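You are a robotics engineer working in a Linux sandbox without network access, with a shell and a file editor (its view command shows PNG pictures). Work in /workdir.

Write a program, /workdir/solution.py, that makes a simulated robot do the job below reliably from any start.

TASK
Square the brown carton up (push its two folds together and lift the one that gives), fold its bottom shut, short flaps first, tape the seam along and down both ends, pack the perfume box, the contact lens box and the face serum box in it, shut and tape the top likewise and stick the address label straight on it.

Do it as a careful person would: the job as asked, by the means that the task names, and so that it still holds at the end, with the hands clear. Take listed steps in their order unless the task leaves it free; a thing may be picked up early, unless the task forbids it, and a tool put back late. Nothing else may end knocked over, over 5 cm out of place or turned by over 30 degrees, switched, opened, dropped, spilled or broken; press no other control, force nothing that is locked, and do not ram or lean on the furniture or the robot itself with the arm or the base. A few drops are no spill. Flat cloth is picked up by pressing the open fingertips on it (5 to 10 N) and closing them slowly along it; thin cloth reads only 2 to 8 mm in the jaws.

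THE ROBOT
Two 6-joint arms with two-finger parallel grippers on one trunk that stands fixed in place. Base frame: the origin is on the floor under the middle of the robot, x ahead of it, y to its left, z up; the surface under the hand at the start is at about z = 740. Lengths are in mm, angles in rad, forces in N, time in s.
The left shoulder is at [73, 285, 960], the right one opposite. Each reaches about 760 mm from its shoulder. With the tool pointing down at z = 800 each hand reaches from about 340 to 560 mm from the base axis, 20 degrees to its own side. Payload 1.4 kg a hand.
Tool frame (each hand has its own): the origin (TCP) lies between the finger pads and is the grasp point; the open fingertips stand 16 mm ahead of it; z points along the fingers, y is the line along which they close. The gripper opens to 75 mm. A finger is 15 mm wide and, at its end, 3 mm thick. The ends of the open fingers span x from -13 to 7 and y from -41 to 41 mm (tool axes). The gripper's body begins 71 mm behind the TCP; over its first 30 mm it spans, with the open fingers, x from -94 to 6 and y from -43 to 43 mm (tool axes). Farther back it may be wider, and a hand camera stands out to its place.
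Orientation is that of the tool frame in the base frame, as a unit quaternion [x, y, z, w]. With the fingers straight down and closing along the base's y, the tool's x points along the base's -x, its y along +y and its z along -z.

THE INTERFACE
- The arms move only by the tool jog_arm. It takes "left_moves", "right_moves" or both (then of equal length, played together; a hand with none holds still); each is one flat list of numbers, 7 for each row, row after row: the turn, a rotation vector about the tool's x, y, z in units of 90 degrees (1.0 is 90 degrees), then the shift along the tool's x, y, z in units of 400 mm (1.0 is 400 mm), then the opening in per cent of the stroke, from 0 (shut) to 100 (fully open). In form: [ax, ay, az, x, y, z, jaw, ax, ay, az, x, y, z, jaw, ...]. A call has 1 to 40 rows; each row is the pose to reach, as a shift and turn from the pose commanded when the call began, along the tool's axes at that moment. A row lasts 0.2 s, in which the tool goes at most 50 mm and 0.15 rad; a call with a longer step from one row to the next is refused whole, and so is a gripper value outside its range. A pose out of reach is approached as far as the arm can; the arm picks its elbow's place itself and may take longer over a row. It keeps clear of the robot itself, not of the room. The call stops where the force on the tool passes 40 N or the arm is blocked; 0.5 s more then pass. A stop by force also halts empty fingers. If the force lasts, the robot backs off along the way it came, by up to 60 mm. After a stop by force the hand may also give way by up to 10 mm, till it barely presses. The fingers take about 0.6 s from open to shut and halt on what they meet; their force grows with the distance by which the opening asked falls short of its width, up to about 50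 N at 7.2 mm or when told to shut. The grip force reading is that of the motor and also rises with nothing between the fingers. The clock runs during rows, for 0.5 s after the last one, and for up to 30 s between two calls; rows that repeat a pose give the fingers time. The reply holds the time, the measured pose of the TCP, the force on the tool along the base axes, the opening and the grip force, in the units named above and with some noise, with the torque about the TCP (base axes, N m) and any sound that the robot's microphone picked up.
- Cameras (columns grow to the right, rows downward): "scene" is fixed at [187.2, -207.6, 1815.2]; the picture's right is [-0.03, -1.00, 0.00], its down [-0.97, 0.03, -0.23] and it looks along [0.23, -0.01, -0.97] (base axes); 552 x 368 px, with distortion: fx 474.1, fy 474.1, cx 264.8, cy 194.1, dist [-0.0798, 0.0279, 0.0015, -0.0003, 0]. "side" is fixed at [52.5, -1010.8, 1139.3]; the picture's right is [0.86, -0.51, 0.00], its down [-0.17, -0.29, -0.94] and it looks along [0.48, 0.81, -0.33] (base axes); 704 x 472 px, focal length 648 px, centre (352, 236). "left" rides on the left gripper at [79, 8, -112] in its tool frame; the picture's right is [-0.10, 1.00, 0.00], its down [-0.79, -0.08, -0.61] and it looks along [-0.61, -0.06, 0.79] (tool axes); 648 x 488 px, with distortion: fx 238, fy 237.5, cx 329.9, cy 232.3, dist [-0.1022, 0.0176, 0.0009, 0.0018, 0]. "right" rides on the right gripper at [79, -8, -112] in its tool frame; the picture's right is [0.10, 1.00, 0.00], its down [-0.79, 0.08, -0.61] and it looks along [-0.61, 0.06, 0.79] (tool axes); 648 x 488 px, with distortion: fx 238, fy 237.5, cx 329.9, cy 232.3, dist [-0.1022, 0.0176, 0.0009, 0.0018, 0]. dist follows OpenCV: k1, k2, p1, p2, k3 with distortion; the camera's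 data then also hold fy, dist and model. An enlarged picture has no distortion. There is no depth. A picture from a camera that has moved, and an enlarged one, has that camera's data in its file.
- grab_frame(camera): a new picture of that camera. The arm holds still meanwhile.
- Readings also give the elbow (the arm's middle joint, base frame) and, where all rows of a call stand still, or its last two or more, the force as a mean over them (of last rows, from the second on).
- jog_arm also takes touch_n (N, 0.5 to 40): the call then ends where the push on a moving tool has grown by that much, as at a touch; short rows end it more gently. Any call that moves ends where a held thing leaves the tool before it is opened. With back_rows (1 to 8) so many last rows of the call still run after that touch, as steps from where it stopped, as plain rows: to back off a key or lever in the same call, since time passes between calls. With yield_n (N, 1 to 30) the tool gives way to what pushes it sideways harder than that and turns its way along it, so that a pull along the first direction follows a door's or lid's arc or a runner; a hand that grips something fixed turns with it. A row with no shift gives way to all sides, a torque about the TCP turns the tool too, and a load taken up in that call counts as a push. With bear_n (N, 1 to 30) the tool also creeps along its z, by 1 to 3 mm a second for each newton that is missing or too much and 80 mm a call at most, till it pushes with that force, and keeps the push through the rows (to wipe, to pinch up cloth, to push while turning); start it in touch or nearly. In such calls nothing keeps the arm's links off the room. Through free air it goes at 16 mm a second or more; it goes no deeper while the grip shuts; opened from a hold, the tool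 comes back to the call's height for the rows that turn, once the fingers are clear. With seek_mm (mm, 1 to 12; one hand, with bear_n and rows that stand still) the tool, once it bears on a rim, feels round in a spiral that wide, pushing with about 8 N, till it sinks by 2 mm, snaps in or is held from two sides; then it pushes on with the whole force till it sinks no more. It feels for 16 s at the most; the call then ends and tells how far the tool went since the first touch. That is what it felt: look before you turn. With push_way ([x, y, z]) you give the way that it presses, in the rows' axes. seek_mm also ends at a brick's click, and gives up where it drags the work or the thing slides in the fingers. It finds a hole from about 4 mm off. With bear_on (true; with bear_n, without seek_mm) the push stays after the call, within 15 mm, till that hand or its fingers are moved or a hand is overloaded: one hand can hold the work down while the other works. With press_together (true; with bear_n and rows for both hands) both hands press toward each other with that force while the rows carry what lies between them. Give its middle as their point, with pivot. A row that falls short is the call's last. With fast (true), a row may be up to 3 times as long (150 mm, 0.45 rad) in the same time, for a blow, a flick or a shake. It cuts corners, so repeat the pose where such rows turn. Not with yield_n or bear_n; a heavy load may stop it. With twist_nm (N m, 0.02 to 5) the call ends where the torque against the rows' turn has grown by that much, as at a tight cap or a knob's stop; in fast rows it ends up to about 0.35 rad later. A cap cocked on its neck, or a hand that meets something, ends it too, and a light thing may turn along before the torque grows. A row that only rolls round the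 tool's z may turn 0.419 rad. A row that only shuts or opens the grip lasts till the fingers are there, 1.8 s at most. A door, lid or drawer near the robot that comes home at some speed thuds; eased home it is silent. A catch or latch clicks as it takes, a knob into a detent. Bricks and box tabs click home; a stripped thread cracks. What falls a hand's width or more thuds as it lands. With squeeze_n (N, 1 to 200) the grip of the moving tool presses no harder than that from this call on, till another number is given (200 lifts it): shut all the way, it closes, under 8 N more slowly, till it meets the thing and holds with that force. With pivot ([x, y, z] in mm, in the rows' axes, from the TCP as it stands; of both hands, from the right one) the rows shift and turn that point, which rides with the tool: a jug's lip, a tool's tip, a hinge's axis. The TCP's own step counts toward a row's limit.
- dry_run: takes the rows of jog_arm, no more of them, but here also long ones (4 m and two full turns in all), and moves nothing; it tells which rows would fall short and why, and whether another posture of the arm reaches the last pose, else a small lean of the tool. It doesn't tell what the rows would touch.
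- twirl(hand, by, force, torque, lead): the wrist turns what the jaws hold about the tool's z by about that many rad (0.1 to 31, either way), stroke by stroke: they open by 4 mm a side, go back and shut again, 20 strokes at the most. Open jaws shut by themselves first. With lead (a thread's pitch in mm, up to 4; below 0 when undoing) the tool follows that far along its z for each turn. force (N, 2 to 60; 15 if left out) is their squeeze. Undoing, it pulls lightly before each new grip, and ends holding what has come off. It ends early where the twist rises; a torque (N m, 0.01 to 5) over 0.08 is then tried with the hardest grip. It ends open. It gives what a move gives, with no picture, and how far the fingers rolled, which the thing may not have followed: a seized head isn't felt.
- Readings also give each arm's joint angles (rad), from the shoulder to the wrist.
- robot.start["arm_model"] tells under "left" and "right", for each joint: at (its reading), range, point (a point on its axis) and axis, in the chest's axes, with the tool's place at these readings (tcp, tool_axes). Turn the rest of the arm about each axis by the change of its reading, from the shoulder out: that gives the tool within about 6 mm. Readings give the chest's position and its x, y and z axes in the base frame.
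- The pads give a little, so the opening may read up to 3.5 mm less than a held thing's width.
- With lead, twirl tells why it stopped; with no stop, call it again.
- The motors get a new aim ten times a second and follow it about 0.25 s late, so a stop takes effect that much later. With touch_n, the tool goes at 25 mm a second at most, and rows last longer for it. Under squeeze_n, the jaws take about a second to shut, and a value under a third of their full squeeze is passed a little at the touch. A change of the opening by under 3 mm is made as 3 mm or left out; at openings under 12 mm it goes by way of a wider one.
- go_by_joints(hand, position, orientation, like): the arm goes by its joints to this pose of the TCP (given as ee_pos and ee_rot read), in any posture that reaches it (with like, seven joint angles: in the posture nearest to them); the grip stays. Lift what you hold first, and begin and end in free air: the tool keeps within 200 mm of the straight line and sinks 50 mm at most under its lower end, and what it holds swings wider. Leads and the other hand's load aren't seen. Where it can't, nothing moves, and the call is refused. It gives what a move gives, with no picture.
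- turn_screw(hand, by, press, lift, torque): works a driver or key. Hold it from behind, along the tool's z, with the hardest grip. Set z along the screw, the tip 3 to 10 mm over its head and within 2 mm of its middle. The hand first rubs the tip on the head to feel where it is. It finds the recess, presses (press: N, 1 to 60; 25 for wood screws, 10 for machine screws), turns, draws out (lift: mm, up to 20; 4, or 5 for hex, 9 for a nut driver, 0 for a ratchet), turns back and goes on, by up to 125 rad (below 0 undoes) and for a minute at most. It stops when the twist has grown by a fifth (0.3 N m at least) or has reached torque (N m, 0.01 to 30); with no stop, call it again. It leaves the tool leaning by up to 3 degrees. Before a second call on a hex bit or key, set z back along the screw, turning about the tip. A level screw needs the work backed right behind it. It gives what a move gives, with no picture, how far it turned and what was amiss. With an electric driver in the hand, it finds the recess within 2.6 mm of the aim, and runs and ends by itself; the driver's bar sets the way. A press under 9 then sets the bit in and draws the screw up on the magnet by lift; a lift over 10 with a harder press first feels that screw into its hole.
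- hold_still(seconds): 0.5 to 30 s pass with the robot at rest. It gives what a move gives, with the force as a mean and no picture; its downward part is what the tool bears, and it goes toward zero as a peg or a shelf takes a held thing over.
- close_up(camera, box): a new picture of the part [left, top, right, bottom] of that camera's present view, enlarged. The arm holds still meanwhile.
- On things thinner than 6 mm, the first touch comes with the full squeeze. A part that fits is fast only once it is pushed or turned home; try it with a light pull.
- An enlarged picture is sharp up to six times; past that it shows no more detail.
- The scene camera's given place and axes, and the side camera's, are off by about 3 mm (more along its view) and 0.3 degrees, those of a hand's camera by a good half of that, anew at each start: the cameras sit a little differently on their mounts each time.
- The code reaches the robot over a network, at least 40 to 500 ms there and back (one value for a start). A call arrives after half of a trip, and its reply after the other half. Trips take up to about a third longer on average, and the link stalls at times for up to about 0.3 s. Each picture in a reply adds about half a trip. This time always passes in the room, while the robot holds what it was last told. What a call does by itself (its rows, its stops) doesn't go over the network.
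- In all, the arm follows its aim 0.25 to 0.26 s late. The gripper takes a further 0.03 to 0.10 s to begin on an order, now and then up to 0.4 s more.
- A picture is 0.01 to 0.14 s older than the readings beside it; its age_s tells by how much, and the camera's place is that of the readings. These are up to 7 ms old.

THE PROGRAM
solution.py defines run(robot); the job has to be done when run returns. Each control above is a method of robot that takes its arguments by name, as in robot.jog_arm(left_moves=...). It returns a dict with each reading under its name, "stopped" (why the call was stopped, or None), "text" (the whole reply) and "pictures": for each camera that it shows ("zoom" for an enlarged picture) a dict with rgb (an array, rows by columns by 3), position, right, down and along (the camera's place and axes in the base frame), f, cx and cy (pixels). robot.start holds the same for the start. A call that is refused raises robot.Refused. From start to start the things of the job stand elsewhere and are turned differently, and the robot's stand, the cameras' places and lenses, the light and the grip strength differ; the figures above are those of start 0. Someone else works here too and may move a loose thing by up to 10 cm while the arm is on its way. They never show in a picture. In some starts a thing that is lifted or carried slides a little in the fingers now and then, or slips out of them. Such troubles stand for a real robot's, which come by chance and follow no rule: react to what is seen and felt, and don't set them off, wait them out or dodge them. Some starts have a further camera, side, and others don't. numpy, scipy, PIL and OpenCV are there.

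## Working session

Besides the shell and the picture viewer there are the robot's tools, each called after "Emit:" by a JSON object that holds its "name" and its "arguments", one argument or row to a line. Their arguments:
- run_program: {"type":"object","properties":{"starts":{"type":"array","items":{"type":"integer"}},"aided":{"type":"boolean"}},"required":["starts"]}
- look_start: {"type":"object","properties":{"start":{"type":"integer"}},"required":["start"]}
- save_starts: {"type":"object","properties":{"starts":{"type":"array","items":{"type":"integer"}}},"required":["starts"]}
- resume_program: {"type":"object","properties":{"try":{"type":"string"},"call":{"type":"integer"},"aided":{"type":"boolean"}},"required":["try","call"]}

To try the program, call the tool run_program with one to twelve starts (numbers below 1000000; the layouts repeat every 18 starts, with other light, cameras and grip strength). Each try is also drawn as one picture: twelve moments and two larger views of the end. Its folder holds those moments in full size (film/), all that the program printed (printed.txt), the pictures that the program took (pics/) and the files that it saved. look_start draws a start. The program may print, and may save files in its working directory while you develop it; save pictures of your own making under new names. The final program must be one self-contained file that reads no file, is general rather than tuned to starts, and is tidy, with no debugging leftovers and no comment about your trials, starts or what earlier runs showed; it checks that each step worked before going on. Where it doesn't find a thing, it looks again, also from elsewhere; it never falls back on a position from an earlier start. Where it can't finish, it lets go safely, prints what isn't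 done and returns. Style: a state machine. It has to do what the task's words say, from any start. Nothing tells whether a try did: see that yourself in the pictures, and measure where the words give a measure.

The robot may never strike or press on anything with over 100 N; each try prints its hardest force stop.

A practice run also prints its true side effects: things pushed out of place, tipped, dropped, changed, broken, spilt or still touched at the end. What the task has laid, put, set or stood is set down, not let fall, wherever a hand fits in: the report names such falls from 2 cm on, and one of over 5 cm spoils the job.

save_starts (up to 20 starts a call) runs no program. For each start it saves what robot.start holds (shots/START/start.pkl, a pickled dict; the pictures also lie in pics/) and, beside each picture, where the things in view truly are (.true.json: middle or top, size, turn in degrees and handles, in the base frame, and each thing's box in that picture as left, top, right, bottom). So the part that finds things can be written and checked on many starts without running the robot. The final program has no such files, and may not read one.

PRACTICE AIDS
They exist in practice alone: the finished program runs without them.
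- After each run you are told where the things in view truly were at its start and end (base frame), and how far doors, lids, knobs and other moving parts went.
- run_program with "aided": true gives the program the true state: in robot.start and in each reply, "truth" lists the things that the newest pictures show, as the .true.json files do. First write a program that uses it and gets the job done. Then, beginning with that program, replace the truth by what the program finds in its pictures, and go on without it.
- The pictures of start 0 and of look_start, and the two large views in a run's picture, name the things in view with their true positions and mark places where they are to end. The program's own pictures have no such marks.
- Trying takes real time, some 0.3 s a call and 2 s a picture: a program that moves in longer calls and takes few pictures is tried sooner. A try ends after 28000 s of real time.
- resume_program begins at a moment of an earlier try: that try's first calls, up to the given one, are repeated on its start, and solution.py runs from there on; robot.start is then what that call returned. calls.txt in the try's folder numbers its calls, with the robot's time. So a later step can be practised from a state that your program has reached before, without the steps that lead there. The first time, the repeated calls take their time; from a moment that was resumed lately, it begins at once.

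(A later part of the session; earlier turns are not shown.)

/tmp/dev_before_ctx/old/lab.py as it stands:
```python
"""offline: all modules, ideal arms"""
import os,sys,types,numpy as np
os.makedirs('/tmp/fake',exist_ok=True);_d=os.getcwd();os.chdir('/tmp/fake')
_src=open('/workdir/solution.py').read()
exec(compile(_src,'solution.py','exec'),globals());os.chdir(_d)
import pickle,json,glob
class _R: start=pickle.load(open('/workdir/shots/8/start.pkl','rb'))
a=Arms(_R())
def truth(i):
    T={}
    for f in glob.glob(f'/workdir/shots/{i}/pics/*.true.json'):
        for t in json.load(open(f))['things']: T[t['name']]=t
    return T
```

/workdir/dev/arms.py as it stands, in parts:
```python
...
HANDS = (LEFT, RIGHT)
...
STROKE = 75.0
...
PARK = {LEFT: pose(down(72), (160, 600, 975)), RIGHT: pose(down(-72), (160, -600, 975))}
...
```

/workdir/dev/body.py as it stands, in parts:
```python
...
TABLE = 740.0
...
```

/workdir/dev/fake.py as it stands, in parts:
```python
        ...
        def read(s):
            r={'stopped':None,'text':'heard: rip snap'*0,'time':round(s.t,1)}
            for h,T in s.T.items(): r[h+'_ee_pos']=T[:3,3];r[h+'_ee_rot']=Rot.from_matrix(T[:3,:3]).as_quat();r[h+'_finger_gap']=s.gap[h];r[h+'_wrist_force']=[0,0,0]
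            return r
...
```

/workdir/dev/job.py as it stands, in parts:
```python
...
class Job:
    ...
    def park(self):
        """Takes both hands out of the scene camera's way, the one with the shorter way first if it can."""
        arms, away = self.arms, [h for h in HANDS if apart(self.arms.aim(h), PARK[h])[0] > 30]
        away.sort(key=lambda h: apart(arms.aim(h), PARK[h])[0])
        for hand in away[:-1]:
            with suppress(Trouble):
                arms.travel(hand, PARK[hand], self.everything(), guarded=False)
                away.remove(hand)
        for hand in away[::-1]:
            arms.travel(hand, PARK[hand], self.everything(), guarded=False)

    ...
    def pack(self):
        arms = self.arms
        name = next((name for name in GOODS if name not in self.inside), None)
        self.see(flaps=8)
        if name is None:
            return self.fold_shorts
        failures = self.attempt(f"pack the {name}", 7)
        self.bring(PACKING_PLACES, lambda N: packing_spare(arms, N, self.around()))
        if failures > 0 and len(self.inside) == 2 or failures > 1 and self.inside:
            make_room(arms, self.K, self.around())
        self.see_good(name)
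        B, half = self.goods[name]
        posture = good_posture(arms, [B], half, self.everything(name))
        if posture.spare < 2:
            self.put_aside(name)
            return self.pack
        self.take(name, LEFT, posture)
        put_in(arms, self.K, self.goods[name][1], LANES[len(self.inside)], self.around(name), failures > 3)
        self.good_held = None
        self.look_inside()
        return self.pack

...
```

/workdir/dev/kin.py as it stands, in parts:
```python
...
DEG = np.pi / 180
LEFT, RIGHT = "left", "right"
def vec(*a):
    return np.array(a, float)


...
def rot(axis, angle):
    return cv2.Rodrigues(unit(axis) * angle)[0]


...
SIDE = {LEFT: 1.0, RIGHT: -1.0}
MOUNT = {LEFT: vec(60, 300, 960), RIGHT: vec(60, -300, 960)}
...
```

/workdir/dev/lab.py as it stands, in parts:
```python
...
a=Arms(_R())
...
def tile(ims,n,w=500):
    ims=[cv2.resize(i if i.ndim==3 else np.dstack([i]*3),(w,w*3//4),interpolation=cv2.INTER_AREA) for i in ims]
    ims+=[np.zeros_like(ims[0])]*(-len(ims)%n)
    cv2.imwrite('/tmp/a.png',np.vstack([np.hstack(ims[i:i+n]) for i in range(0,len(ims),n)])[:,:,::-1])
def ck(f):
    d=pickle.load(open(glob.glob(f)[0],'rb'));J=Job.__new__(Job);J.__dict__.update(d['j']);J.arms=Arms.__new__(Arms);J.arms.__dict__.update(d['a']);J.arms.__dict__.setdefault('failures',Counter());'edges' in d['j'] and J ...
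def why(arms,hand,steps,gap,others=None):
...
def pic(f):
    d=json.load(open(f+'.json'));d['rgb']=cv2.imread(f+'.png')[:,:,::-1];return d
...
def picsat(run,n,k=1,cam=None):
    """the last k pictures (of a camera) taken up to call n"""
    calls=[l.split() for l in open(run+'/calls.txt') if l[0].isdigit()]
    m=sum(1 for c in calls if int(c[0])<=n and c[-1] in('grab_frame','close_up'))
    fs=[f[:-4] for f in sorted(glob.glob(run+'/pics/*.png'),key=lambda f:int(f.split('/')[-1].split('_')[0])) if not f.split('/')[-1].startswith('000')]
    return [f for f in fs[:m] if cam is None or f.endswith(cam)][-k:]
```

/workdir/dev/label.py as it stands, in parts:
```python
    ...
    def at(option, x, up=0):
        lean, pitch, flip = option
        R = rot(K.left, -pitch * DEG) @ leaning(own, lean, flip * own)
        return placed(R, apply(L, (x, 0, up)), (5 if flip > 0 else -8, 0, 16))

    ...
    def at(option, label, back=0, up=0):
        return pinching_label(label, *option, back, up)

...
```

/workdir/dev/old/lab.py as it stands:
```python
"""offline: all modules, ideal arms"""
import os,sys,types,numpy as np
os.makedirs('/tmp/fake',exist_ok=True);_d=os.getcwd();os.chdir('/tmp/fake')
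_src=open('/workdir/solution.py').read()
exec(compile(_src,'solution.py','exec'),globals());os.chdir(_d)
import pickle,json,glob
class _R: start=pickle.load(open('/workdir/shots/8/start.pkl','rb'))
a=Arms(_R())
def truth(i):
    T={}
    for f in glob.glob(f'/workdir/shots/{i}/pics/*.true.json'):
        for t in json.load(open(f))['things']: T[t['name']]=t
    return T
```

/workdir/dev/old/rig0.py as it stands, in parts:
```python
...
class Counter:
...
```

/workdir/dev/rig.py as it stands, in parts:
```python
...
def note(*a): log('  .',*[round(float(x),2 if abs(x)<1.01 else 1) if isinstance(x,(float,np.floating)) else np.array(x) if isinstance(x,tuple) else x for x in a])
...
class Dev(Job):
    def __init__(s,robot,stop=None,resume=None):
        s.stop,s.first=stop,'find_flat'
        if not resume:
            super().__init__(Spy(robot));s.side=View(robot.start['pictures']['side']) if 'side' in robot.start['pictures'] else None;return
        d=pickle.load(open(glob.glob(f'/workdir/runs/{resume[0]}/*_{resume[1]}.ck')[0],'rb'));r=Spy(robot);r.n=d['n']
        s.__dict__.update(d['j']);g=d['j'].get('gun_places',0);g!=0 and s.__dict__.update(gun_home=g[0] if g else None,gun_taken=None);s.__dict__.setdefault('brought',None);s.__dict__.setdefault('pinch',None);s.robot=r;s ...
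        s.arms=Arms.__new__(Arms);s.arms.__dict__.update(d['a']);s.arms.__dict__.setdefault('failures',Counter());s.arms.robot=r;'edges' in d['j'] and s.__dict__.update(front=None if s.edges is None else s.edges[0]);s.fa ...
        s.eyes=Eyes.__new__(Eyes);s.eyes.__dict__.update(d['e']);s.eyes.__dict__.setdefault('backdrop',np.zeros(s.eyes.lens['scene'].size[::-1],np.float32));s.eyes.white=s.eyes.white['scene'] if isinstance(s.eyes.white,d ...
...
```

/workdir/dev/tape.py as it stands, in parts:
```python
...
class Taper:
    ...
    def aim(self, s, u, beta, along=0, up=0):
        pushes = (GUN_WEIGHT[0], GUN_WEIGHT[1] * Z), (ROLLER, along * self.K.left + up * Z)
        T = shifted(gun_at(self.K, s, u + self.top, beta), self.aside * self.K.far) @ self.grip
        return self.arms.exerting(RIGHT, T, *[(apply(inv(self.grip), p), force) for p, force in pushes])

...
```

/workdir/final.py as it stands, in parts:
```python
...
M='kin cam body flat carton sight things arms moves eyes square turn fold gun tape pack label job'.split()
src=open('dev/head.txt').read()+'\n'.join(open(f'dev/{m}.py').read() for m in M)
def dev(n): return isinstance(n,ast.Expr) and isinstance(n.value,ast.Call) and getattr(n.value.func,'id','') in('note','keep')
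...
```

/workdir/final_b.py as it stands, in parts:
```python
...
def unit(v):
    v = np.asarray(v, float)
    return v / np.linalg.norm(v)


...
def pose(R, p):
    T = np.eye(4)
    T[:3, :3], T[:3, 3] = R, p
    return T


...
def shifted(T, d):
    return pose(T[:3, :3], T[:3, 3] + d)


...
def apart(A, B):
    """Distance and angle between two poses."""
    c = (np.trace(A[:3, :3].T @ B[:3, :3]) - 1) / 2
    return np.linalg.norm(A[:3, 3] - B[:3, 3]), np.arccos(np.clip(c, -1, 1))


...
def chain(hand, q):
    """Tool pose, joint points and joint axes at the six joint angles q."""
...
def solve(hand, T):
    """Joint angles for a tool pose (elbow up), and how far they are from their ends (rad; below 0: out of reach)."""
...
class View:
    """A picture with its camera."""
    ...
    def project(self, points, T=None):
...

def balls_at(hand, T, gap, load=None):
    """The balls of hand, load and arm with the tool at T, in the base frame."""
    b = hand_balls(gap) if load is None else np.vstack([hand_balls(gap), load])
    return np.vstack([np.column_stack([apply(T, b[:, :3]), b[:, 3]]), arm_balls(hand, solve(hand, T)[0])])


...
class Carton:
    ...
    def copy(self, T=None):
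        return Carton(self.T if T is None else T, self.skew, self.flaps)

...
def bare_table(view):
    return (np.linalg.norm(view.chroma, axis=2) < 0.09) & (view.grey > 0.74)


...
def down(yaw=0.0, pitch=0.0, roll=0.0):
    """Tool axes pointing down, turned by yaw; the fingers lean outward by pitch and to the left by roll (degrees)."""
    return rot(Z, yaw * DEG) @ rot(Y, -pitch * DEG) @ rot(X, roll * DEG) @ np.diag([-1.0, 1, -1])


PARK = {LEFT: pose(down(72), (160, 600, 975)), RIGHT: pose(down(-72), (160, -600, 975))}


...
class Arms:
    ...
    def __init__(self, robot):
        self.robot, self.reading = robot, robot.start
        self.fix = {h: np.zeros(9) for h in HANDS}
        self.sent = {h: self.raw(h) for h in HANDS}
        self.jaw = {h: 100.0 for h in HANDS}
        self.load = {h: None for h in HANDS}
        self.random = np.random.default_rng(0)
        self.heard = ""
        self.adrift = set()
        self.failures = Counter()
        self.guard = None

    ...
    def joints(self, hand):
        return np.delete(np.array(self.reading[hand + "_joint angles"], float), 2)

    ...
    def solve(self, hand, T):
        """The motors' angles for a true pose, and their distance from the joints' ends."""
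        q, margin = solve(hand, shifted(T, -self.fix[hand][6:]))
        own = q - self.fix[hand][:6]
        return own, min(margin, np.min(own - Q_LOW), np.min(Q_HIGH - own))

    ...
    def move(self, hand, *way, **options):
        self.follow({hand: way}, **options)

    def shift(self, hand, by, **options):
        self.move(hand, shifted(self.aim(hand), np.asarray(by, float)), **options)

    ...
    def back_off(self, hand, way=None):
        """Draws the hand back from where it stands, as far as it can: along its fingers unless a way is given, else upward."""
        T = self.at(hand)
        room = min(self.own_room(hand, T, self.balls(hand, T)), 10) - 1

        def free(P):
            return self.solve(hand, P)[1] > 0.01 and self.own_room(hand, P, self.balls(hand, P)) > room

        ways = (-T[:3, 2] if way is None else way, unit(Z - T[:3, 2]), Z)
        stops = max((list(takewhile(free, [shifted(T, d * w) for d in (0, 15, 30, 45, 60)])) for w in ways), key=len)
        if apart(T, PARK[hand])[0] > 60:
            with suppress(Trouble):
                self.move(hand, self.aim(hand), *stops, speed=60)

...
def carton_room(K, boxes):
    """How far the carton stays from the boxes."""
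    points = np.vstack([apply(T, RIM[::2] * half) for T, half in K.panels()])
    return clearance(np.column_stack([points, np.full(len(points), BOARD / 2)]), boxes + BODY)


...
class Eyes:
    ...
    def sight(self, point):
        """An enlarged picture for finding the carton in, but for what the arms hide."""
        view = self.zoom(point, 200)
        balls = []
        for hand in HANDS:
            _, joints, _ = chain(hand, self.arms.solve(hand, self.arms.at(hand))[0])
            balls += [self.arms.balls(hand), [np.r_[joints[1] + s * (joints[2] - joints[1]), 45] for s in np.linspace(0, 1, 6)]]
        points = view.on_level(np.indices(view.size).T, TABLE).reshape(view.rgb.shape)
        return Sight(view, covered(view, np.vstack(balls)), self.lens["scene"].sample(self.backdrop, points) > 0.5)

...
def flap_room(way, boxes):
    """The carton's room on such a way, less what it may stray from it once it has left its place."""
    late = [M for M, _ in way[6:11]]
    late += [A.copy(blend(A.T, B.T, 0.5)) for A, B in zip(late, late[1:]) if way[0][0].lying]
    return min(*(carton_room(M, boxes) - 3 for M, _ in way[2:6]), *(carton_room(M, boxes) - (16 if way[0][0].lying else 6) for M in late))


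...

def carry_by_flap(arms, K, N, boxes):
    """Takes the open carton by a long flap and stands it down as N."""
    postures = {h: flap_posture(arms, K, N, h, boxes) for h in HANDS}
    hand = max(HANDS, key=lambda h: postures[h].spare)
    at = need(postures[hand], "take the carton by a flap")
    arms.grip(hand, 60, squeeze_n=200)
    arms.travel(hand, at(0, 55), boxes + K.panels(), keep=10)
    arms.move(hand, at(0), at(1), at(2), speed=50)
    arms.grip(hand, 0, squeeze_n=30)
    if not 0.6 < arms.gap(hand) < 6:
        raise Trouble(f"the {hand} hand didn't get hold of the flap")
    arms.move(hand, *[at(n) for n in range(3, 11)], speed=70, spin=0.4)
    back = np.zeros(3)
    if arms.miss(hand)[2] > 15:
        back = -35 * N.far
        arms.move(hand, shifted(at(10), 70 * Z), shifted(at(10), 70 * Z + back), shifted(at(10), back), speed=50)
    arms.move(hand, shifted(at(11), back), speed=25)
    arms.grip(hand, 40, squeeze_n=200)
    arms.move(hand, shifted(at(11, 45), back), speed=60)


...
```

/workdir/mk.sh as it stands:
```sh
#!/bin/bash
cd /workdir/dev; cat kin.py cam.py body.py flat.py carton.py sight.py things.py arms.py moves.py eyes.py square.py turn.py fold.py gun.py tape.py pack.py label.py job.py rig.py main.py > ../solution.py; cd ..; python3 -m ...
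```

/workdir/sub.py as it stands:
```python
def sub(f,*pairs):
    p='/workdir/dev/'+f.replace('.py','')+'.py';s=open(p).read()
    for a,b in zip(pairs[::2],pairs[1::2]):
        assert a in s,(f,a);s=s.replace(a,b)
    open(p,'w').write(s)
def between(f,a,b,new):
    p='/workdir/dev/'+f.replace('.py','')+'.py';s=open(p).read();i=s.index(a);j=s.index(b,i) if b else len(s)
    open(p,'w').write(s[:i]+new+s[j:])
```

View /workdir/runs/102_start7008/film/11_1751s.png

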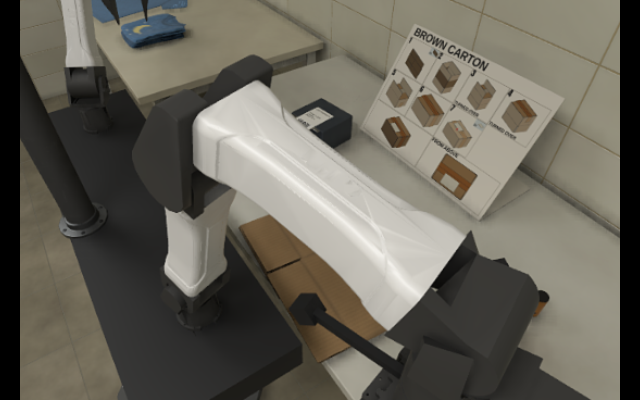

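```bash
cd /workdir; cat > /tmp/e.py <<'E'
from sub import *
sub('arms','''PARK = {LEFT: pose(down(72), (160, 600, 975)), RIGHT: pose(down(-72), (160, -600, 975))}
''','''def parking(hand, eye):
    """A pose beside the trunk, swung back as far as is needed for the arm not to hide the table from the camera at eye."""
    rays = np.array([unit(vec(x, y, TABLE) - eye) for x in range(230, 601, 60) for y in range(-650, 400, 70)])

    def hidden(T):
        balls = np.vstack([balls_at(hand, T, STROKE), upper_arm_balls(hand, solve(hand, T)[0])])
        gaps = np.linalg.norm(np.cross(rays[:, None], balls[:, :3] - eye), axis=2) - balls[:, 3]
        return max(np.sum(gaps.min(1) < 10), 3)

    yaws = SIDE[hand] * vec(72, 90, 105, 120)
    return min((pose(down(yaw), MOUNT[hand] + rot(Z, yaw * DEG) @ (316, 0, 15)) for yaw in yaws), key=hidden)
''','''        self.fix = {h: np.zeros(9) for h in HANDS}
''','''        self.park = {h: parking(h, np.array(robot.start["pictures"]["scene"]["position"])) for h in HANDS}
        self.fix = {h: np.zeros(9) for h in HANDS}
''','apart(T, PARK[hand])','apart(T, self.park[hand])')
sub('body','''def balls_at(''','''def upper_arm_balls(hand, q):
    _, p, _ = chain(hand, q)
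    return np.array([np.r_[p[1] + s * (p[2] - p[1]), 45] for s in np.linspace(0, 1, 6)])


def balls_at(''')
sub('eyes','''            _, joints, _ = chain(hand, self.arms.solve(hand, self.arms.at(hand))[0])
            balls += [self.arms.balls(hand), [np.r_[joints[1] + s * (joints[2] - joints[1]), 45] for s in np.linspace(0, 1, 6)]]
''','''            balls += [self.arms.balls(hand), upper_arm_balls(hand, self.arms.solve(hand, self.arms.at(hand))[0])]
''')
sub('job','''        arms, away = self.arms, [h for h in HANDS if apart(self.arms.aim(h), PARK[h])[0] > 30]
        away.sort(key=lambda h: apart(arms.aim(h), PARK[h])[0])
''','''        arms = self.arms
        far = {h: apart(arms.aim(h), arms.park[h])[0] for h in HANDS}
        away = sorted((h for h in HANDS if far[h] > 30), key=far.get)
''')
import re
for m in('job','label','square','tape'):
    s=open(f'dev/{m}.py').read();open(f'dev/{m}.py','w').write(s.replace('PARK[','arms.park['))
sub('rig',"s.arms.__dict__.setdefault('failures',Counter());","s.arms.__dict__.setdefault('failures',Counter());s.arms.__dict__.setdefault('park',{h:parking(h,vec(400,0,1800)) for h in HANDS});")
s=open('dev/lab.py').read();open('dev/lab.py','w').write(s.replace("J.arms.__dict__.setdefault('failures',Counter());","J.arms.__dict__.setdefault('failures',Counter());J.arms.__dict__.setdefault('park',a.park);"))
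sub('turn','''    return min(*(carton_room(M, boxes) - 3 for M, _ in way[2:6]), *(carton_room(M, boxes) - (16 if way[0][0].lying else 6) for M in late))
''','''    early, room = (min(carton_room(M, boxes) for M in states) for states in ([M for M, _ in way[2:6]], late))
    return min(early - 3, min(room - 16, (room - 26) / 3) if way[0][0].lying else room - 6)
''','''        back = -35 * N.far
        arms.move(hand, shifted(at(10), 70 * Z), shifted(at(10), 70 * Z + back), shifted(at(10), back), speed=50)
''','''        back = unhook(arms, hand, at(10), N, boxes)
''','''def carry_by_flap(''','''def unhook(arms, hand, T, N, boxes):
    """Lifts the hanging carton off what its lower edge has come down on, and lowers it beside that. Returns the shift."""
    def way(option):
        up, aside = option
        return [shifted(T, up * Z), shifted(T, up * Z + aside), shifted(T, aside)]

    def merit(option):
        reach = min(arms.solve(hand, P)[1] for P in way(option))
        return min(reach, 0.02), option[0], carton_room(N.copy(shifted(N.T, option[1])), [box for box in boxes])

    option = max(product((70, 55, 40, 25), [rot(Z, a * DEG + 1e-9) @ N.far * -40 for a in (0, -40, 40)]), key=merit)
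    note("unhook", *option)
    arms.move(hand, *way(option), speed=50)
    return option[1]


def carry_by_flap(''')
sub('turn','[box for box in boxes]','boxes')
E
PYTHONPATH=. python3 /tmp/e.py; grep -n PARK dev/*.py; ./mk.sh
for s in 7005 6020; do echo; echo $s; sed -n '/^pack/,$p' runs/102_start$s/log.txt | cut -c1-170 | head -48; done
```

```text
7005
pack n=447 t=797 cpu=74
  . seen 368 -59 U yaw -21 skew 90 [ 1  3  0 -2] 0.93
  . good face serum box [-1.2  3.4] [46. 17. 17.] 1.0 1.0 1.0
  . good face serum box [178.2 -10.4] [46. 17. 17.] 0.0 0.0 0.26
!! pack the face serum box isn't where it was ['take', 'pick'] 456
  . TROUBLE pack the face serum box isn't where it was
  . seen 368 -59 U yaw -21 skew 90 [ 1  3  0 -2] 0.93
  . packed [np.float64(0.0), np.float64(0.0), np.float64(0.0)]
  . inside []
pack n=474 t=832 cpu=83
  . seen 368 -59 U yaw -21 skew 90 [ 1  3  0 -2] 0.93
  . aside face serum box left [10  0  1  0] [280. 170.] 4
  . good face serum box [-1.3  3.2] [46. 17. 17.] 1.0 1.0 1.0
  . good face serum box [0.7 0.9] [46. 17. 17.] 0.84 1.0 1.0
  . good face serum box [ 0.  -0.2] [46. 17. 17.] 0.66 1.0 1.0
  . gripped 33.6
  .thud
pack n=497 t=864 cpu=88
  . seen 368 -59 U yaw -21 skew 90 [ 1  3  0 -2] 0.93
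!! pack I can't find the face serum box ['see_good', 'find'] 516
  . TROUBLE pack I can't find the face serum box
  . seen 368 -59 U yaw -21 skew 90 [ 1  3  0 -2] 0.93
  . packed [np.float64(0.0), np.float64(0.0), np.float64(0.0)]
  . inside []
!! look_anew I can't find the face serum box ['see_good', 'find'] 544
  . seen 368 -59 U yaw -21 skew 90 [ 1  3  0 -2] 0.93
  . packed [np.float64(0.0), np.float64(0.0), np.float64(0.0)]
  . inside []
!! look_anew I can't find the face serum box ['see_good', 'find'] 570
  . seen 368 -59 U yaw -21 skew 90 [ 1  3  0 -2] 0.93
  . packed [np.float64(0.0), np.float64(0.0), np.float64(0.0)]
  . inside []
!! look_anew I can't find the face serum box ['see_good', 'find'] 596
  . seen 368 -59 U yaw -21 skew 90 [ 1  3  0 -2] 0.93
  . packed [np.float64(0.0), np.float64(0.0), np.float64(0.0)]
  . inside []
!! look_anew I can't find the face serum box ['see_good', 'find'] 622
END 1148.9 packing the face serum box, packing the contact lens box, packing the perfume box, taping the top, the label, putting the tape gun back

6020
pack n=443 t=834 cpu=74
  . seen 379 -86 U yaw -22 skew 90 [0 0 3 0] 0.94
  . good contact lens box [-8.7  1.3] [48. 22. 13.] 0.86 1.0 0.86
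  . good contact lens box [-0.5 -0.1] [48. 22. 13.] 0.59 1.0 1.0
  . good contact lens box [-0.5 -0.6] [48. 22. 13.] 0.45 1.0 1.0
  . gripped 43.2
  . in 0 True [ 0.8 -0.2  3. ] 43.2
  . packed [np.float64(0.22950819672131148), np.float64(0.13114754098360656), np.float64(0.0)]
  . inside ['face serum box', 'contact lens box']
pack n=487 t=895 cpu=79
  . seen 383 -91 U yaw -20 skew 90 [1 0 2 0] 0.92
  . place 370 -80 U yaw -22 skew 90 [1 0 2 0] 1.1
  . seen 368 -78 U yaw -23 skew 90 [0 0 3 1] 0.94
  . good perfume box [-7.2  2.1] [44. 23. 18.] 0.88 1.0 0.88
  . good perfume box [ 0.1 -1. ] [44. 23. 18.] 0.72 1.0 1.0
  . good perfume box [ 0.2 -0.3] [44. 23. 18.] 0.53 1.0 1.0
  . gripped 46.4
!! pack the carton has been moved ['put_in', '__init__', 'travel', 'guard'] 521
  . TROUBLE pack the carton has been moved
   TEXT[524] stopped in row 24 (left hand): the force on the tool passed its limit at 40 N (the readings are from after the stop); the commanded pose is now the measured 
!! let_go stopped in row 24 (left hand): the force on the tool passed its limit at 40 N (the readings are from after the stop) ['set_down', 'set_aside', 'travel', 'follow
   TEXT[525] stopped in row 2 (left hand): the force on the tool passed its limit at 47 N (the readings are from after the stop); the commanded pose is now the measured o
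!! let_go stopped in row 2 (left hand): the force on the tool passed its limit at 47 N (the readings are from after the stop) ['set_down', 'set_aside', 'travel', 'follow'
  . seen 293 162 U yaw -41 skew 90 [-20   1  -1   1] 0.86
  . seen 293 162 U yaw -41 skew 90 [-21   1   0  -2] 0.9
  . packed [np.float64(0.1076923076923077), np.float64(0.1076923076923077), np.float64(0.06153846153846154)]
  . inside ['face serum box', 'contact lens box', 'perfume box']
pack n=537 t=1001 cpu=100
  . seen 293 162 U yaw -41 skew 90 [-21   1   0  -2] 0.91
fold_shorts n=538 t=1001 cpu=103
  . place 380 -140 U yaw -8 skew 90 [-21   1   0  -2] 6
!! fold_shorts no room to carry the carton ['bring', 'carry_to', 'carry', 'need'] 538
  . TROUBLE fold_shorts no room to carry the carton
  . seen 293 162 U yaw -41 skew 90 [-21   1   0  -2] 0.91
fold_shorts n=544 t=1017 cpu=117
  . place 380 -140 U yaw -8 skew 90 [-21   1   0  -2] 6
!! fold_shorts no room to carry the carton ['bring', 'carry_to', 'carry', 'need'] 544
  . TROUBLE fold_shorts no room to carry the carton
  . seen 293 162 U yaw -41 skew 90 [-21   1   0  -2] 0.91
fold_shorts n=548 t=1032 cpu=130
  . place 380 -140 U yaw -8 skew 90 [-21   1   0  -2] 6
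!! fold_shorts no room to carry the carton ['bring', 'carry_to', 'carry', 'need'] 548
  . TROUBLE fold_shorts no room to carry the carton
  . seen 293 162 U yaw -41 skew 90 [-21   1   0  -2] 0.91
fold_shorts n=552 t=1048 cpu=143
  . place 380 -140 U yaw -8 skew 90 [-21   1   0  -2] 6
!! fold_shorts no room to carry the carton ['bring', 'carry_to', 'carry', 'need'] 552
  . TROUBLE fold_shorts no room to carry the carton
```

```bash
cd /workdir; cat dev/pack.py; cat > /tmp/v.py <<'E'
exec(open('/workdir/dev/lab.py').read())
fs=picsat('runs/102_start6020',521,2)+picsat('runs/102_start6020',534,3)+picsat('runs/102_start7005',456,2)+picsat('runs/102_start7005',492,2)
print(fs)
ims=[pic(f)['rgb'] for f in fs]+[cv2.imread(f)[:,:,::-1] for f in sorted(glob.glob('runs/102_start6020/v*trouble*'))[:1]+sorted(glob.glob('runs/102_start7005/v*trouble*'))[:1]]+[pic(picsat('runs/102_start7005',500,1,'scene')[0])['rgb']]
tile(ims,4,400)
E
python3 /tmp/v.py
```

```text
# ---------------------------------------------------------------- the goods

FLOOR, OFF_MIDDLE, PACKING_PITCH = TABLE + 2 * BOARD, 30.0, 20.0
OVER_CARTON = TABLE + 225
# Grips on a box, as (pitch, distance from its middle, end toward the camera, roll).
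PACKING_GRIP = [(PACKING_PITCH, OFF_MIDDLE, end, 0) for end in (1, -1)]
LEVEL_GRIP, ROLLED_GRIP = (choices((10, 20, -5, -20, 35, -35), (0, OFF_MIDDLE, -OFF_MIDDLE), (1, -1), rolls) for rolls in ((0,), (9, -9)))
# For each box in turn: where it goes in across the carton, and where the fingers then begin to sweep it aside.
LANES, MIDDLE_LANE = ((12, -16), (-12, 20), (1, None)), 5.0


def over(axis, point, pitch, roll=0.0):
    """The tool over a point, its camera toward a level axis and its top leaning away from that by pitch."""
    return pose(rot(axis, roll * DEG + 1e-9) @ rot(np.cross(Z, axis), -pitch * DEG + 1e-9) @ frame(-Z, axis), point)


def grip_height(half):
    return max(2 * half[2] - 8, 22)


def good_posture(arms, places, half, boxes, hand=LEFT, grips=PACKING_GRIP):
    """A grip on a box that lies at each of these places in turn; at(place, height)."""

    def at(option, B, up=0):
        pitch, off, end, roll = option
        point = B[:3, 3] + (grip_height(half) - half[2] + up) * Z
        return over(end * B[:3, 0], point + off * end * B[:3, 0], pitch, roll)

    return choose(arms, hand, at, grips, lambda at: [(at(B, up), boxes, []) for B in places for up in (0, 70)], 2 * half[1] + 22, 8)


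def pick(arms, eyes, hand, name, box, at, boxes):
    """Closes in on a box, keeping it in view, and lifts it. Returns it as it lay."""
    B, half = box
    arms.grip(hand, min(2 * half[1] + 24, STROKE), squeeze_n=200)
    arms.travel(hand, at(B, 70), boxes + [box], keep=15, guarded=False)
    for heights in ((34,), (17, 8, 0), ()):
        view = eyes.look(hand)
        seen, share = fit_good(view, name, (B, half))
        note("good", name, seen[0][:2, 3] - B[:2, 3], seen[1], share, coloured(view, GOODS[name][0], *seen), coloured(view, GOODS[name][0], B, half))
        seen = seen if share > 0.35 else (B, half)
        there = apart(seen[0], B)[0] < 20 and coloured(view, GOODS[name][0], *seen) > (0.7 if heights else 0.25)
        B, half = seen if heights else (B, half)
        if not there or not arms.lower(hand, [at(B, up) for up in heights]):
            raise Trouble(f"the {name} isn't where it was")
    arms.settle({hand: at(B)}, tries=1)
    arms.grip(hand, 0, squeeze_n=8)
    note("gripped", arms.gap(hand))
    if abs(arms.gap(hand) - 2 * half[1] + 1) > 6:
        raise Trouble(f"the fingers missed the {name}")
    arms.load[hand] = carried(inv(B) @ at(B), np.array([(x, 0, 0, 23) for x in np.linspace(-1, 1, 4) * (half[0] - 18)]))
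    arms.move(hand, at(B, 70), speed=70)
    return B, half


def box_balls(B, half):
    return carried(inv(B), np.array([(x * (half[0] - half[1] / 2), 0, 0, half[1]) for x in np.linspace(-1, 1, 5)]))


def push_posture(arms, hand, B, half, far, boxes):
    """Fingertips behind a box that is to be pushed so far along its length; at(distance gone, height)."""
    way = B[:3, 0] * np.sign(far)

    def at(option, gone, up=0):
        return placed(over(way, B[:3, 3], *option)[:3, :3], B[:3, 3] + (gone - half[0]) * way + (12 + up - half[2]) * Z, (5, 0, 16))

    return choose(arms, hand, at, choices((10, 25, 0, 40), (0, 12, -12, 25, -25)),
                  lambda at: [(at(*stop), boxes, []) for stop in ((-20, 70), (-20, 0), (abs(far), 0), (abs(far), 70))], 14, 8)


def push_box(arms, hand, box, far, boxes):
    at = need(push_posture(arms, hand, *box, far, boxes), "push a box")
    arms.grip(hand, 14, squeeze_n=200)
    arms.travel(hand, at(-20, 70), boxes + [box], keep=15, guarded=False)
    if arms.lower(hand, [at(-20, up) for up in (35, 20, 8, 0)]):
        arms.move(hand, at(abs(far)), at(abs(far) - 10), speed=40)
    arms.back_off(hand, Z)


def release(arms, hand, opening):
    arms.grip(hand, opening, squeeze_n=200)
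    arms.load[hand] = None


def set_aside(arms, hand, at, B, half, boxes):
    """Sets the held box down on the table at B."""
    arms.travel(hand, at(B, 70), boxes, keep=15, guarded=False)
    arms.settle({hand: at(B, 70)}, tries=1)
    arms.lower(hand, [shifted(arms.aim(hand), -down * Z) for down in (40, 60, 70)], 50)
    release(arms, hand, 2 * half[1] + 20)
    arms.back_off(hand, Z)


def in_carton(K, across, z):
    """The left hand in the open carton, so far beyond its middle."""
    point = vec(*K.middle[:2], z) + across * K.far - (OFF_MIDDLE + 3) * K.left
    return over(-K.left, point, PACKING_PITCH, 10 + 0.38 * across)


def packing_spare(arms, K, boxes):
    sides = K.without(*[(BOTTOM, i) for i in range(4)])
    steps = [(in_carton(K, across, z), boxes, sides) for across in (12, -12) for z in (OVER_CARTON, 860, FLOOR + 24)]
    return score(arms, LEFT, steps, 46, None, 20, -np.inf) - 2


class Packer:
    """The left hand in the open carton; its stops are (across, z), as in in_carton."""

    def __init__(self, arms, K, across, boxes):
        self.arms, self.K, self.across = arms, K, across
        above = in_carton(K, across, OVER_CARTON)
        arms.travel(LEFT, above, boxes + K.panels(), keep=10)
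        arms.settle({LEFT: above}, tries=1)
        self.trim = arms.aim(LEFT) @ inv(above)

    def poses(self, stops):
        return [self.trim @ in_carton(self.K, *stop) for stop in stops]

    def go(self, *stops, **options):
        self.arms.move(LEFT, *self.poses(stops), **options)

    def enter(self, height, asides):
        """Goes down to that height, trying some lanes beside its own. Tells whether it got there."""
        lower, lane = partial(self.arms.lower, LEFT), self.across
        if not lower(self.poses((lane, z) for z in np.linspace(OVER_CARTON, height + 60, 8)[1:])):
            self.leave()
            raise Trouble("the hand has met a flap")
        for aside in asides:
            self.go((self.across, height + 60), (lane + aside, height + 60), speed=70)
            self.across = lane + aside
            if lower(self.poses((self.across, height + up) for up in (45, 35, 25, 16, 8))):
                self.go((self.across, height), speed=70)
                return True
        return False

    def sweep(self):
        """Opens the fingers toward the middle lane, which pushes the boxes to the long walls."""
        self.go((MIDDLE_LANE, FLOOR + 26), speed=30, jaws={LEFT: 40})
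        self.arms.grip(LEFT, 56)
        self.arms.grip(LEFT, 48)

    def leave(self):
        self.go((MIDDLE_LANE, OVER_CARTON), speed=100)


def put_in(arms, K, half, lane, boxes, on_top):
    """Sets the held box down in the carton, on top of others only if that is allowed, and sweeps it aside unless it is the last."""
    across, beside = lane
    packer, height = Packer(arms, K, across, boxes), FLOOR + grip_height(half)
    free = packer.enter(height, (0, -7, 7))
    note("in", packer.across - across, free, arms.miss(LEFT, in_carton(K, packer.across, height)), arms.gap(LEFT))
    if free or on_top:
        release(arms, LEFT, 2 * half[1] + 9)
    if free and beside is not None:
        packer.go((packer.across, FLOOR + 58), speed=60)
        arms.grip(LEFT, 0)
        packer.go((beside, FLOOR + 58), (beside, FLOOR + 26), speed=50)
        packer.sweep()
    packer.leave()
    if not (free or on_top):
        raise Trouble("the boxes in the carton leave no room")


def make_room(arms, K, boxes):
    arms.grip(LEFT, 0, squeeze_n=200)
    packer = Packer(arms, K, MIDDLE_LANE, boxes)
    if packer.enter(FLOOR + 26, (0, -14, 14, -26)):
        packer.sweep()
    packer.leave()


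def packed(view, K):
    """The goods that a picture shows in the carton, where it is dark and the walls' light makes them browner."""
    inside = face(pose(frame(Z, K.left), K.middle), -95, 95, -70, 70, -15)
    masks = {name: view.mask(colour, 0.05) | view.mask(0.7 * vec(*colour) + 0.3 * vec(*BROWN_BOARD, 0), 0.05)
             for name, (colour, _) in GOODS.items()}
    note("packed", [shows(view, masks[name], inside)[0] for name in GOODS])
    return [name for name in GOODS if shows(view, masks[name], inside)[0] > 0.03]
['runs/102_start6020/pics/566_left', 'runs/102_start6020/pics/571_zoom', 'runs/102_start6020/pics/580_zoom', 'runs/102_start6020/pics/581_zoom', 'runs/102_start6020/pics/585_left', 'runs/102_start7005/pics/502_left', 'runs/102_start7005/pics/504_left', 'runs/102_start7005/pics/531_left', 'runs/102_start7005/pics/535_left']
```

View /tmp/a.png

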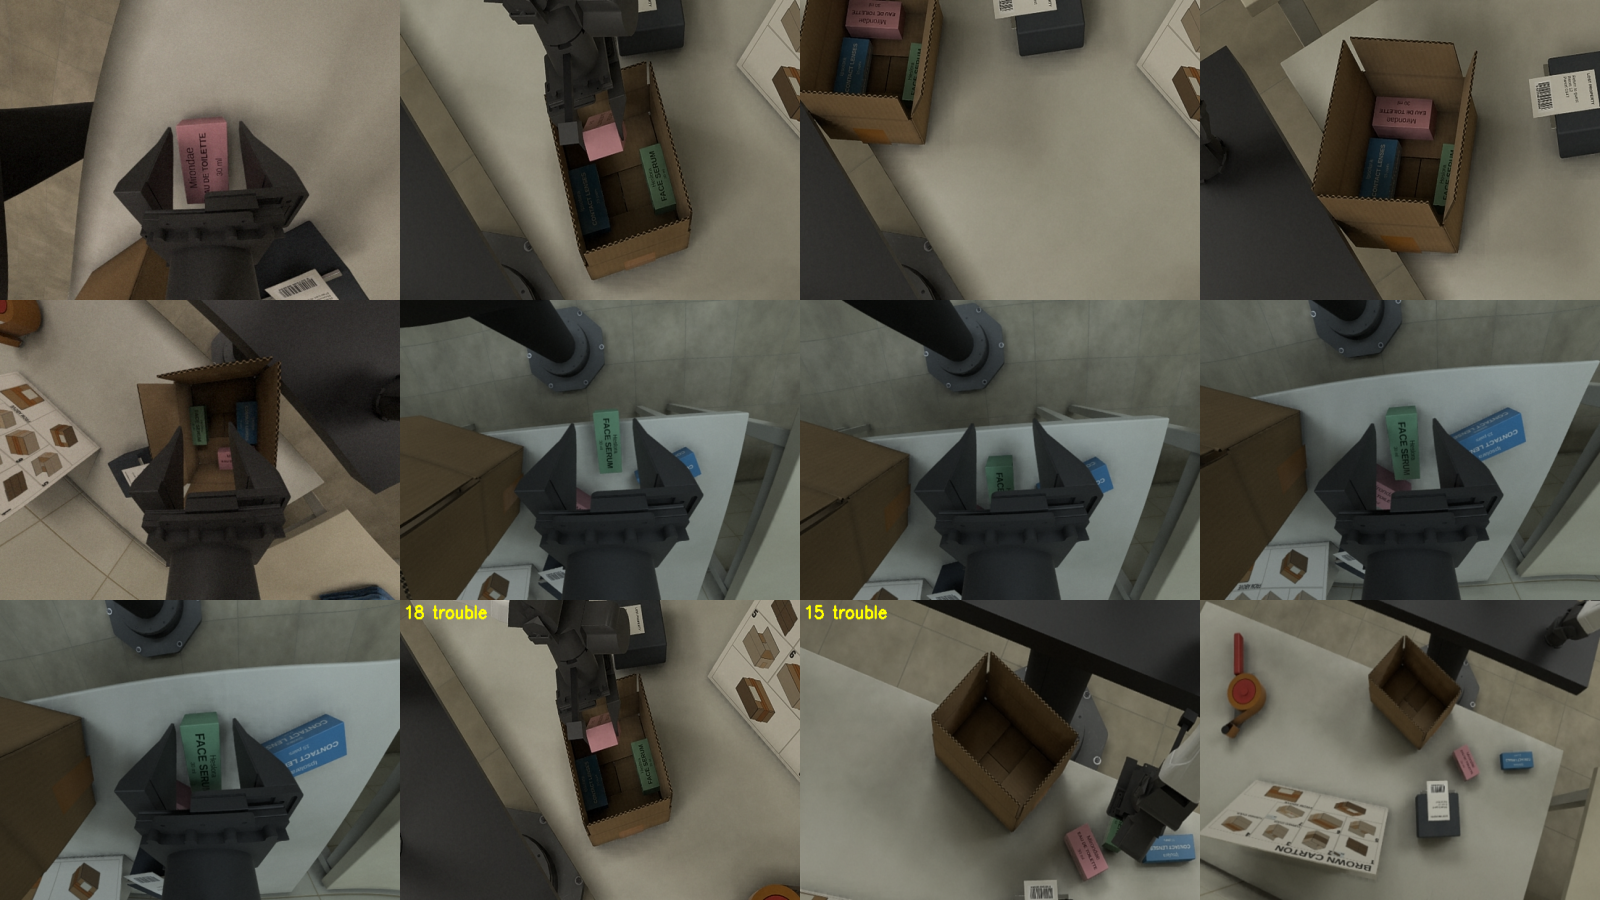

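```bash
cd /workdir; grep -n "def bare_table" -A14 dev/*.py | cut -d- -f3-; grep -n "def table_front" -A22 dev/*.py | cut -d- -f3-; grep -n "def displaced" -A14 dev/sight.py | cut -d- -f2-;  sed -n '/def route/,/def travel/p' dev/arms.py; cat > /tmp/v.py <<'E'
exec(open('/workdir/dev/lab.py').read())
ims=[]
for d in sorted(glob.glob('runs/102_*')):
    f=sorted(glob.glob(d+'/clear_table_*.ck'))[0];J=ck(f);n=int(f[:-3].split('_')[-1])
    v=View(pic(picsat(d,n,1,'scene')[0]));P=np.stack(np.meshgrid(np.arange(700,100,-3.),np.arange(600,-200,-3.),indexing='ij'),-1);P=np.dstack([P,np.full(P.shape[:2],TABLE)])
    px=v.project(P.reshape(-1,3)).reshape(*P.shape[:2],2).astype(np.float32)
    im=cv2.remap(v.rgb,px[...,0],px[...,1],1);b=cv2.remap(bare_table(v).astype(np.uint8),px[...,0],px[...,1],0)>0
    im[~b,0]=np.minimum(im[~b,0].astype(int)+50,255);r=int((700-J.front)/3);im[r,::4]=(0,255,0);cv2.putText(im,f'{d[-4:]} {J.front:.0f}',(2,14),0,.5,(255,255,0),1);ims.append(im)
tile(ims,4,330)
E
python3 /tmp/v.py
```

```text
dev/things.py:24:def bare_table(view):
    return (np.linalg.norm(view.chroma, axis=2) < 0.09) & (view.grey > 0.74)


def table_front(view):
    """The x of the table's front edge."""
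    plan = Plan(view, TABLE, 4.0, (120, -700), (700, 560))
    bare = (plan.of(bare_table(view)) > 0.5) & plan.seen
    bare = cv2.morphologyEx(bare.astype(np.uint8), cv2.MORPH_OPEN, np.ones((4, 4), np.uint8))
    _, labels, stats, _ = cv2.connectedComponentsWithStats(bare)
    bare = stats[labels, 4] * (labels > 0) > 500
    return plan.origin[0] + plan.step * np.percentile(bare.argmax(1)[bare.any(1)], 25)


def guess_good(view, name, floor=TABLE, low=(150, -480), high=(720, 520)):
dev/things.py:28:def table_front(view):
    """The x of the table's front edge."""
    plan = Plan(view, TABLE, 4.0, (120, -700), (700, 560))
    bare = (plan.of(bare_table(view)) > 0.5) & plan.seen
    bare = cv2.morphologyEx(bare.astype(np.uint8), cv2.MORPH_OPEN, np.ones((4, 4), np.uint8))
    _, labels, stats, _ = cv2.connectedComponentsWithStats(bare)
    bare = stats[labels, 4] * (labels > 0) > 500
    return plan.origin[0] + plan.step * np.percentile(bare.argmax(1)[bare.any(1)], 25)


def guess_good(view, name, floor=TABLE, low=(150, -480), high=(720, 520)):
    """A box's pose and half sizes, roughly."""
    colour, size = GOODS[name]
    mask, (a, b) = view.mask(colour), size[:2] / 2
    parts = [(mask, oblong(-a, a, -b, b), 1.6), (mask, oblong(-a - 20, a + 20, -b - 20, b + 20), -1.2)]
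    B, value = Plan(view, floor + size[2] * 0.7, 2.5, low, high).match(parts, np.arange(0, 180, 6) * DEG)
    whole = shows(view, mask, face(B, -a, a, -b, b, size[2]))[1] > 0.95
    return (pose(B[:3, :3], (*B[:2, 3], floor + size[2] / 2)), size / 2) if value > 0.3 and whole else None


def fit_good(view, name, box):
    """The box as it lies, on its broad side or on its narrow one, and the share of its outline that was found."""
    colour, size = GOODS[name]
154:def displaced(sight, K):
    """Whether the picture is clearly better explained by the carton standing somewhat elsewhere."""
    steps = [(far * np.cos(a), far * np.sin(a), 0) for far in (24, 60) for a in np.arange(8) * np.pi / 4] + [(0, 0, 14), (0, 0, -14)]
    return max(sight.score(varied(K, np.r_[step, np.zeros(5)])) for step in steps) > sight.score(K) + 800
    def route(self, hand, goal, boxes, keep=20.0):
        """Poses that lead the hand by its joints to the goal, clear of everything."""
        others = self.balls(OTHER[hand])
        start = self.aim(hand)
        (first, _), (last, margin) = self.solve(hand, start), self.solve(hand, goal)
        if margin < 0:
            raise Trouble(f"the {hand} hand can't reach that far")
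        ends = [(T, self.room(hand, T, boxes, others)) for T in (start, goal)]
        if ends[1][1] < TIGHT - 2:
            raise Trouble(f"no room for the {hand} hand there")

        def poses(a, b):
            n = int(np.abs(b - a).max() / 0.05) + 1
            return [self.forward(hand, a + (b - a) * (i + 1) / n) for i in range(n)]

        def clear(a, b):
            way = poses(a, b)
            for T in way[len(way) // 2::2] + way[::2]:
                need = min([keep] + [room - 2 + 0.15 * apart(T, end)[0] for end, room in ends])
                if self.room(hand, T, boxes, others) < need:
                    return False
            return True

        def lifted(T, q):
            ups = [self.solve(hand, shifted(T, dz * Z + dx * X)) for dz in (60, 130, 210, 300) for dx in (0, -60)]
            return [q] + [up for up, margin in ups if margin > 0.02 and clear(q, up)]

        def length(stops):
            return sum(np.abs(b - a).max() for a, b in zip(stops[:-1], stops[1:]))

        def joined(stops):
            return [T for a, b in zip(stops[:-1], stops[1:]) for T in poses(a, b)]

        if clear(first, last):
            return poses(first, last)
        outs, ins = lifted(start, first), lifted(goal, last)
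        for stops in sorted(([first, a, b, last] for a in outs for b in ins), key=length):
            if clear(stops[1], stops[2]):
                return joined(stops)
        for attempt in range(150):
            a, b = outs[self.random.integers(len(outs))], ins[self.random.integers(len(ins))]
            via = np.clip((a + b) / 2 + self.random.normal(0, 0.25 + attempt / 200, 6), Q_LOW + 0.15, Q_HIGH - 0.15)
            same = np.abs(self.solve(hand, self.forward(hand, via))[0] - via).max() < 1e-3
            way = joined([first, a, via, b, last]) if same and clear(a, via) and clear(via, b) else None
            if way and min(self.solve(hand, T)[1] for T in way) > 0:
                return way
        raise Trouble(f"no clear way for the {hand} hand")

    def lowered(self, hand, way, boxes):
        """The same way, but as low over the table as there is room."""
        others = self.balls(OTHER[hand])

        def free(T):
            return self.solve(hand, T)[1] > 0.1 and self.room(hand, T, boxes, others) > 30

        depths = vec(0, *[15 * len(list(takewhile(free, [shifted(T, -d * Z) for d in range(15, 181, 15)]))) for T in way[1:-1]], 0)
        steps = np.arange(len(depths))
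        return [shifted(T, -np.min(depths + 12 * np.abs(steps - n)) * Z) for n, T in enumerate(way)]

    def travel(self, hand, goal, boxes, keep=20.0, guarded=True, low=False):
```

View /tmp/a.png

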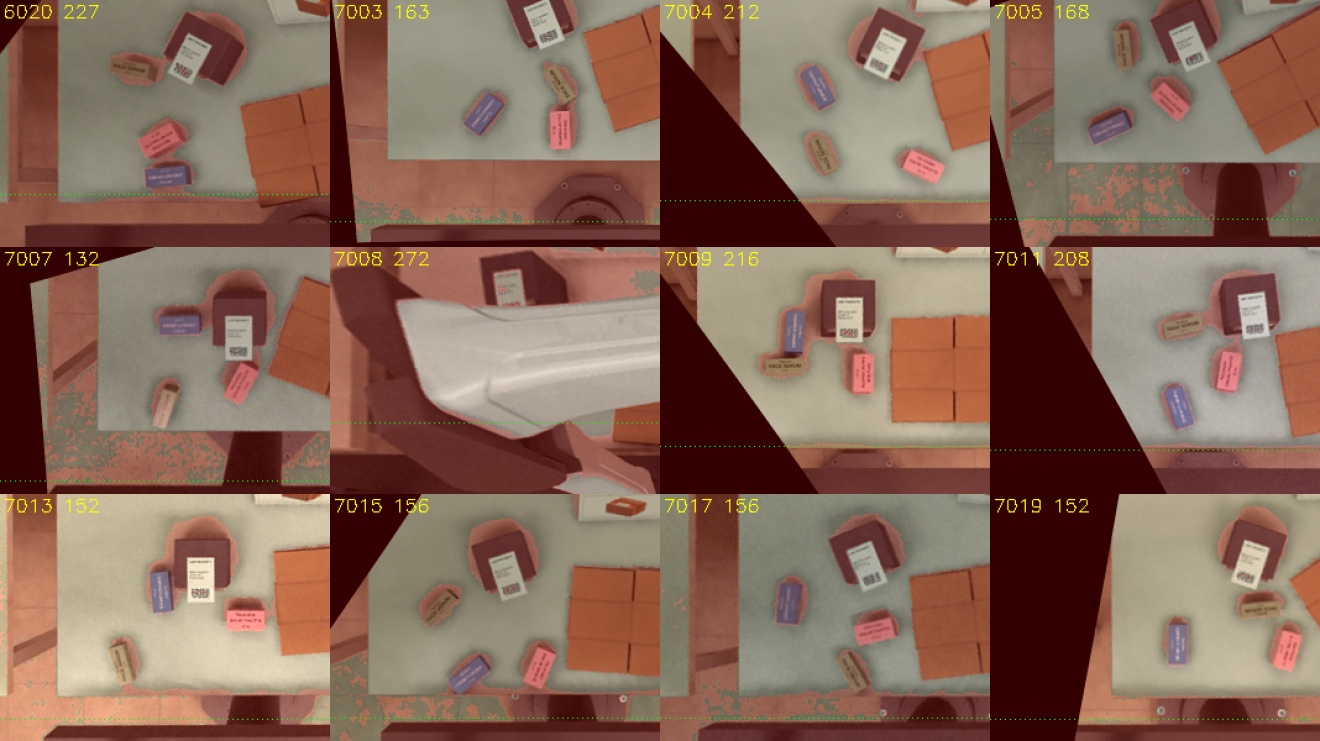

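```bash
cd /workdir; sed -n '/^class Plan/,/def match/p' dev/cam.py; sed -n '/^class View/,/def project/p' dev/cam.py; grep -n "self.front" dev/job.py | cut -c1-150; grep -n "front" dev/fake.py | cut -c1-220; cat mc.sh
```

```text
class Plan:
    """The table seen from above at some height, made from one picture."""

    def __init__(self, view, z, step=2.0, low=(120, -850), high=(800, 520)):
        self.view, self.step, self.origin = view, step, vec(low[0], low[1], z)
        points = grid(self.origin, step * X, step * Y, int((high[0] - low[0]) / step), int((high[1] - low[1]) / step))
        self.px = view.project(points)
        self.seen = view.inside(self.px, 1)

    def of(self, image):
        return self.view.at(image.astype(np.float32), self.px)

    def match(self, parts, yaws):
class View:
    """A picture with its camera."""

    def __init__(self, data, T=None, white=None):
        self.rgb = np.ascontiguousarray(data["rgb"])
        self.f = vec(data["f"], data.get("fy", data["f"]))
        self.c = vec(data["cx"], data["cy"]) - 0.5
        self.dist = np.zeros(5) if data.get("dist") is None else np.array(data["dist"], float)
        self.T = pose(frame(data["along"], np.array(data["right"])), data["position"]) if T is None else T
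        self.size = self.rgb.shape[1::-1]
        self.white = self.table_white() if white is None else white
        self.level = cv2.GaussianBlur(self.rgb.astype(np.float32), (0, 0), 0.8) / self.white.astype(np.float32)
        logs = np.log(self.level + 0.02)
        self.chroma = logs[..., :2] - logs[..., 1:]
        self.grey = self.level.mean(2)
        self.hidden = self.mount = None

    def table_white(self):
        """The colour of the table top: the commonest bright, nearly grey one."""
        px = self.project(grid(vec(200, -750, TABLE), 8 * X, 8 * Y, 70, 150).reshape(-1, 3))
        px = px[self.inside(px)].round().astype(int)
        rgb = cv2.blur(self.rgb, (3, 3)).astype(float) + 1
        c = rgb[px[:, 1], px[:, 0]] if len(px) > 500 else rgb[::4, ::4].reshape(-1, 3)
        c = c[c[:, 1] > 0.7 * np.percentile(c[:, 1], 90)]
        chroma = np.log(c[:, :2] / c[:, 1:])
        grey = (np.abs(chroma - (0.02, 0.1)) < (0.13, 0.19)).all(1)
        return np.median(c[grey] if grey.sum() > 30 else c, 0)

    def mask(self, colour, darkest=0.12):
        return (np.linalg.norm(self.chroma - np.float32(colour[:2]), axis=2) < colour[2]) & (self.grey > darkest)

    def project(self, points, T=None):
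55:        self.K = self.G = self.L = self.front = None
83:        if self.front is None:
170:        return self.front - min(T[0, 3] - np.abs(T[0, :3]) @ half for T, half in K.panels())
245:        goal, _ = best((M for M in goals if M[0, 3] > self.front + 80 and M[1, 3] < GUN_LEFT + 5), lambda M: least(
297:            return least(lambda: S[0, 3] - self.front - 60, lambda: min(clearance(box_balls(M, half), boxes) for M in (midway, S)) + 4,
356:        self.front = table_front(self.eyes.look("scene"))
621:        if self.front is None:
11:    fronts, lefts = bare.argmax(1)[bare.any(1)], len(bare) - bare[::-1].argmax(0)[bare.any(0)]
12:    return plan.origin[:2] + plan.step * vec(np.percentile(fronts, 25), np.percentile(lefts, 70))
20:    N=('front','right','back','left');names=['brown carton']+[f'brown carton {n} wall' for n in N[1:]]+[f'brown carton {n} {w} flap' for w in('bottom','top') for n in N]
43:    edges=table_edges(v)+drift[:2]+N_(4,4);G['table_front']=lambda v:edges[0];G['HANDLE_GAP']=(-1,80);G['fit_gun']=lambda v,g,*a:(g,1);G['fit_grip']=lambda v,g,*a:(g,1);G['fit_good']=lambda v,n,b:(b,1)
#!/bin/bash
cd /workdir; OMP_NUM_THREADS=1 python3 dev/fake.py "$@" > /tmp/mc.txt 2>&1; cat /tmp/mc.txt
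```

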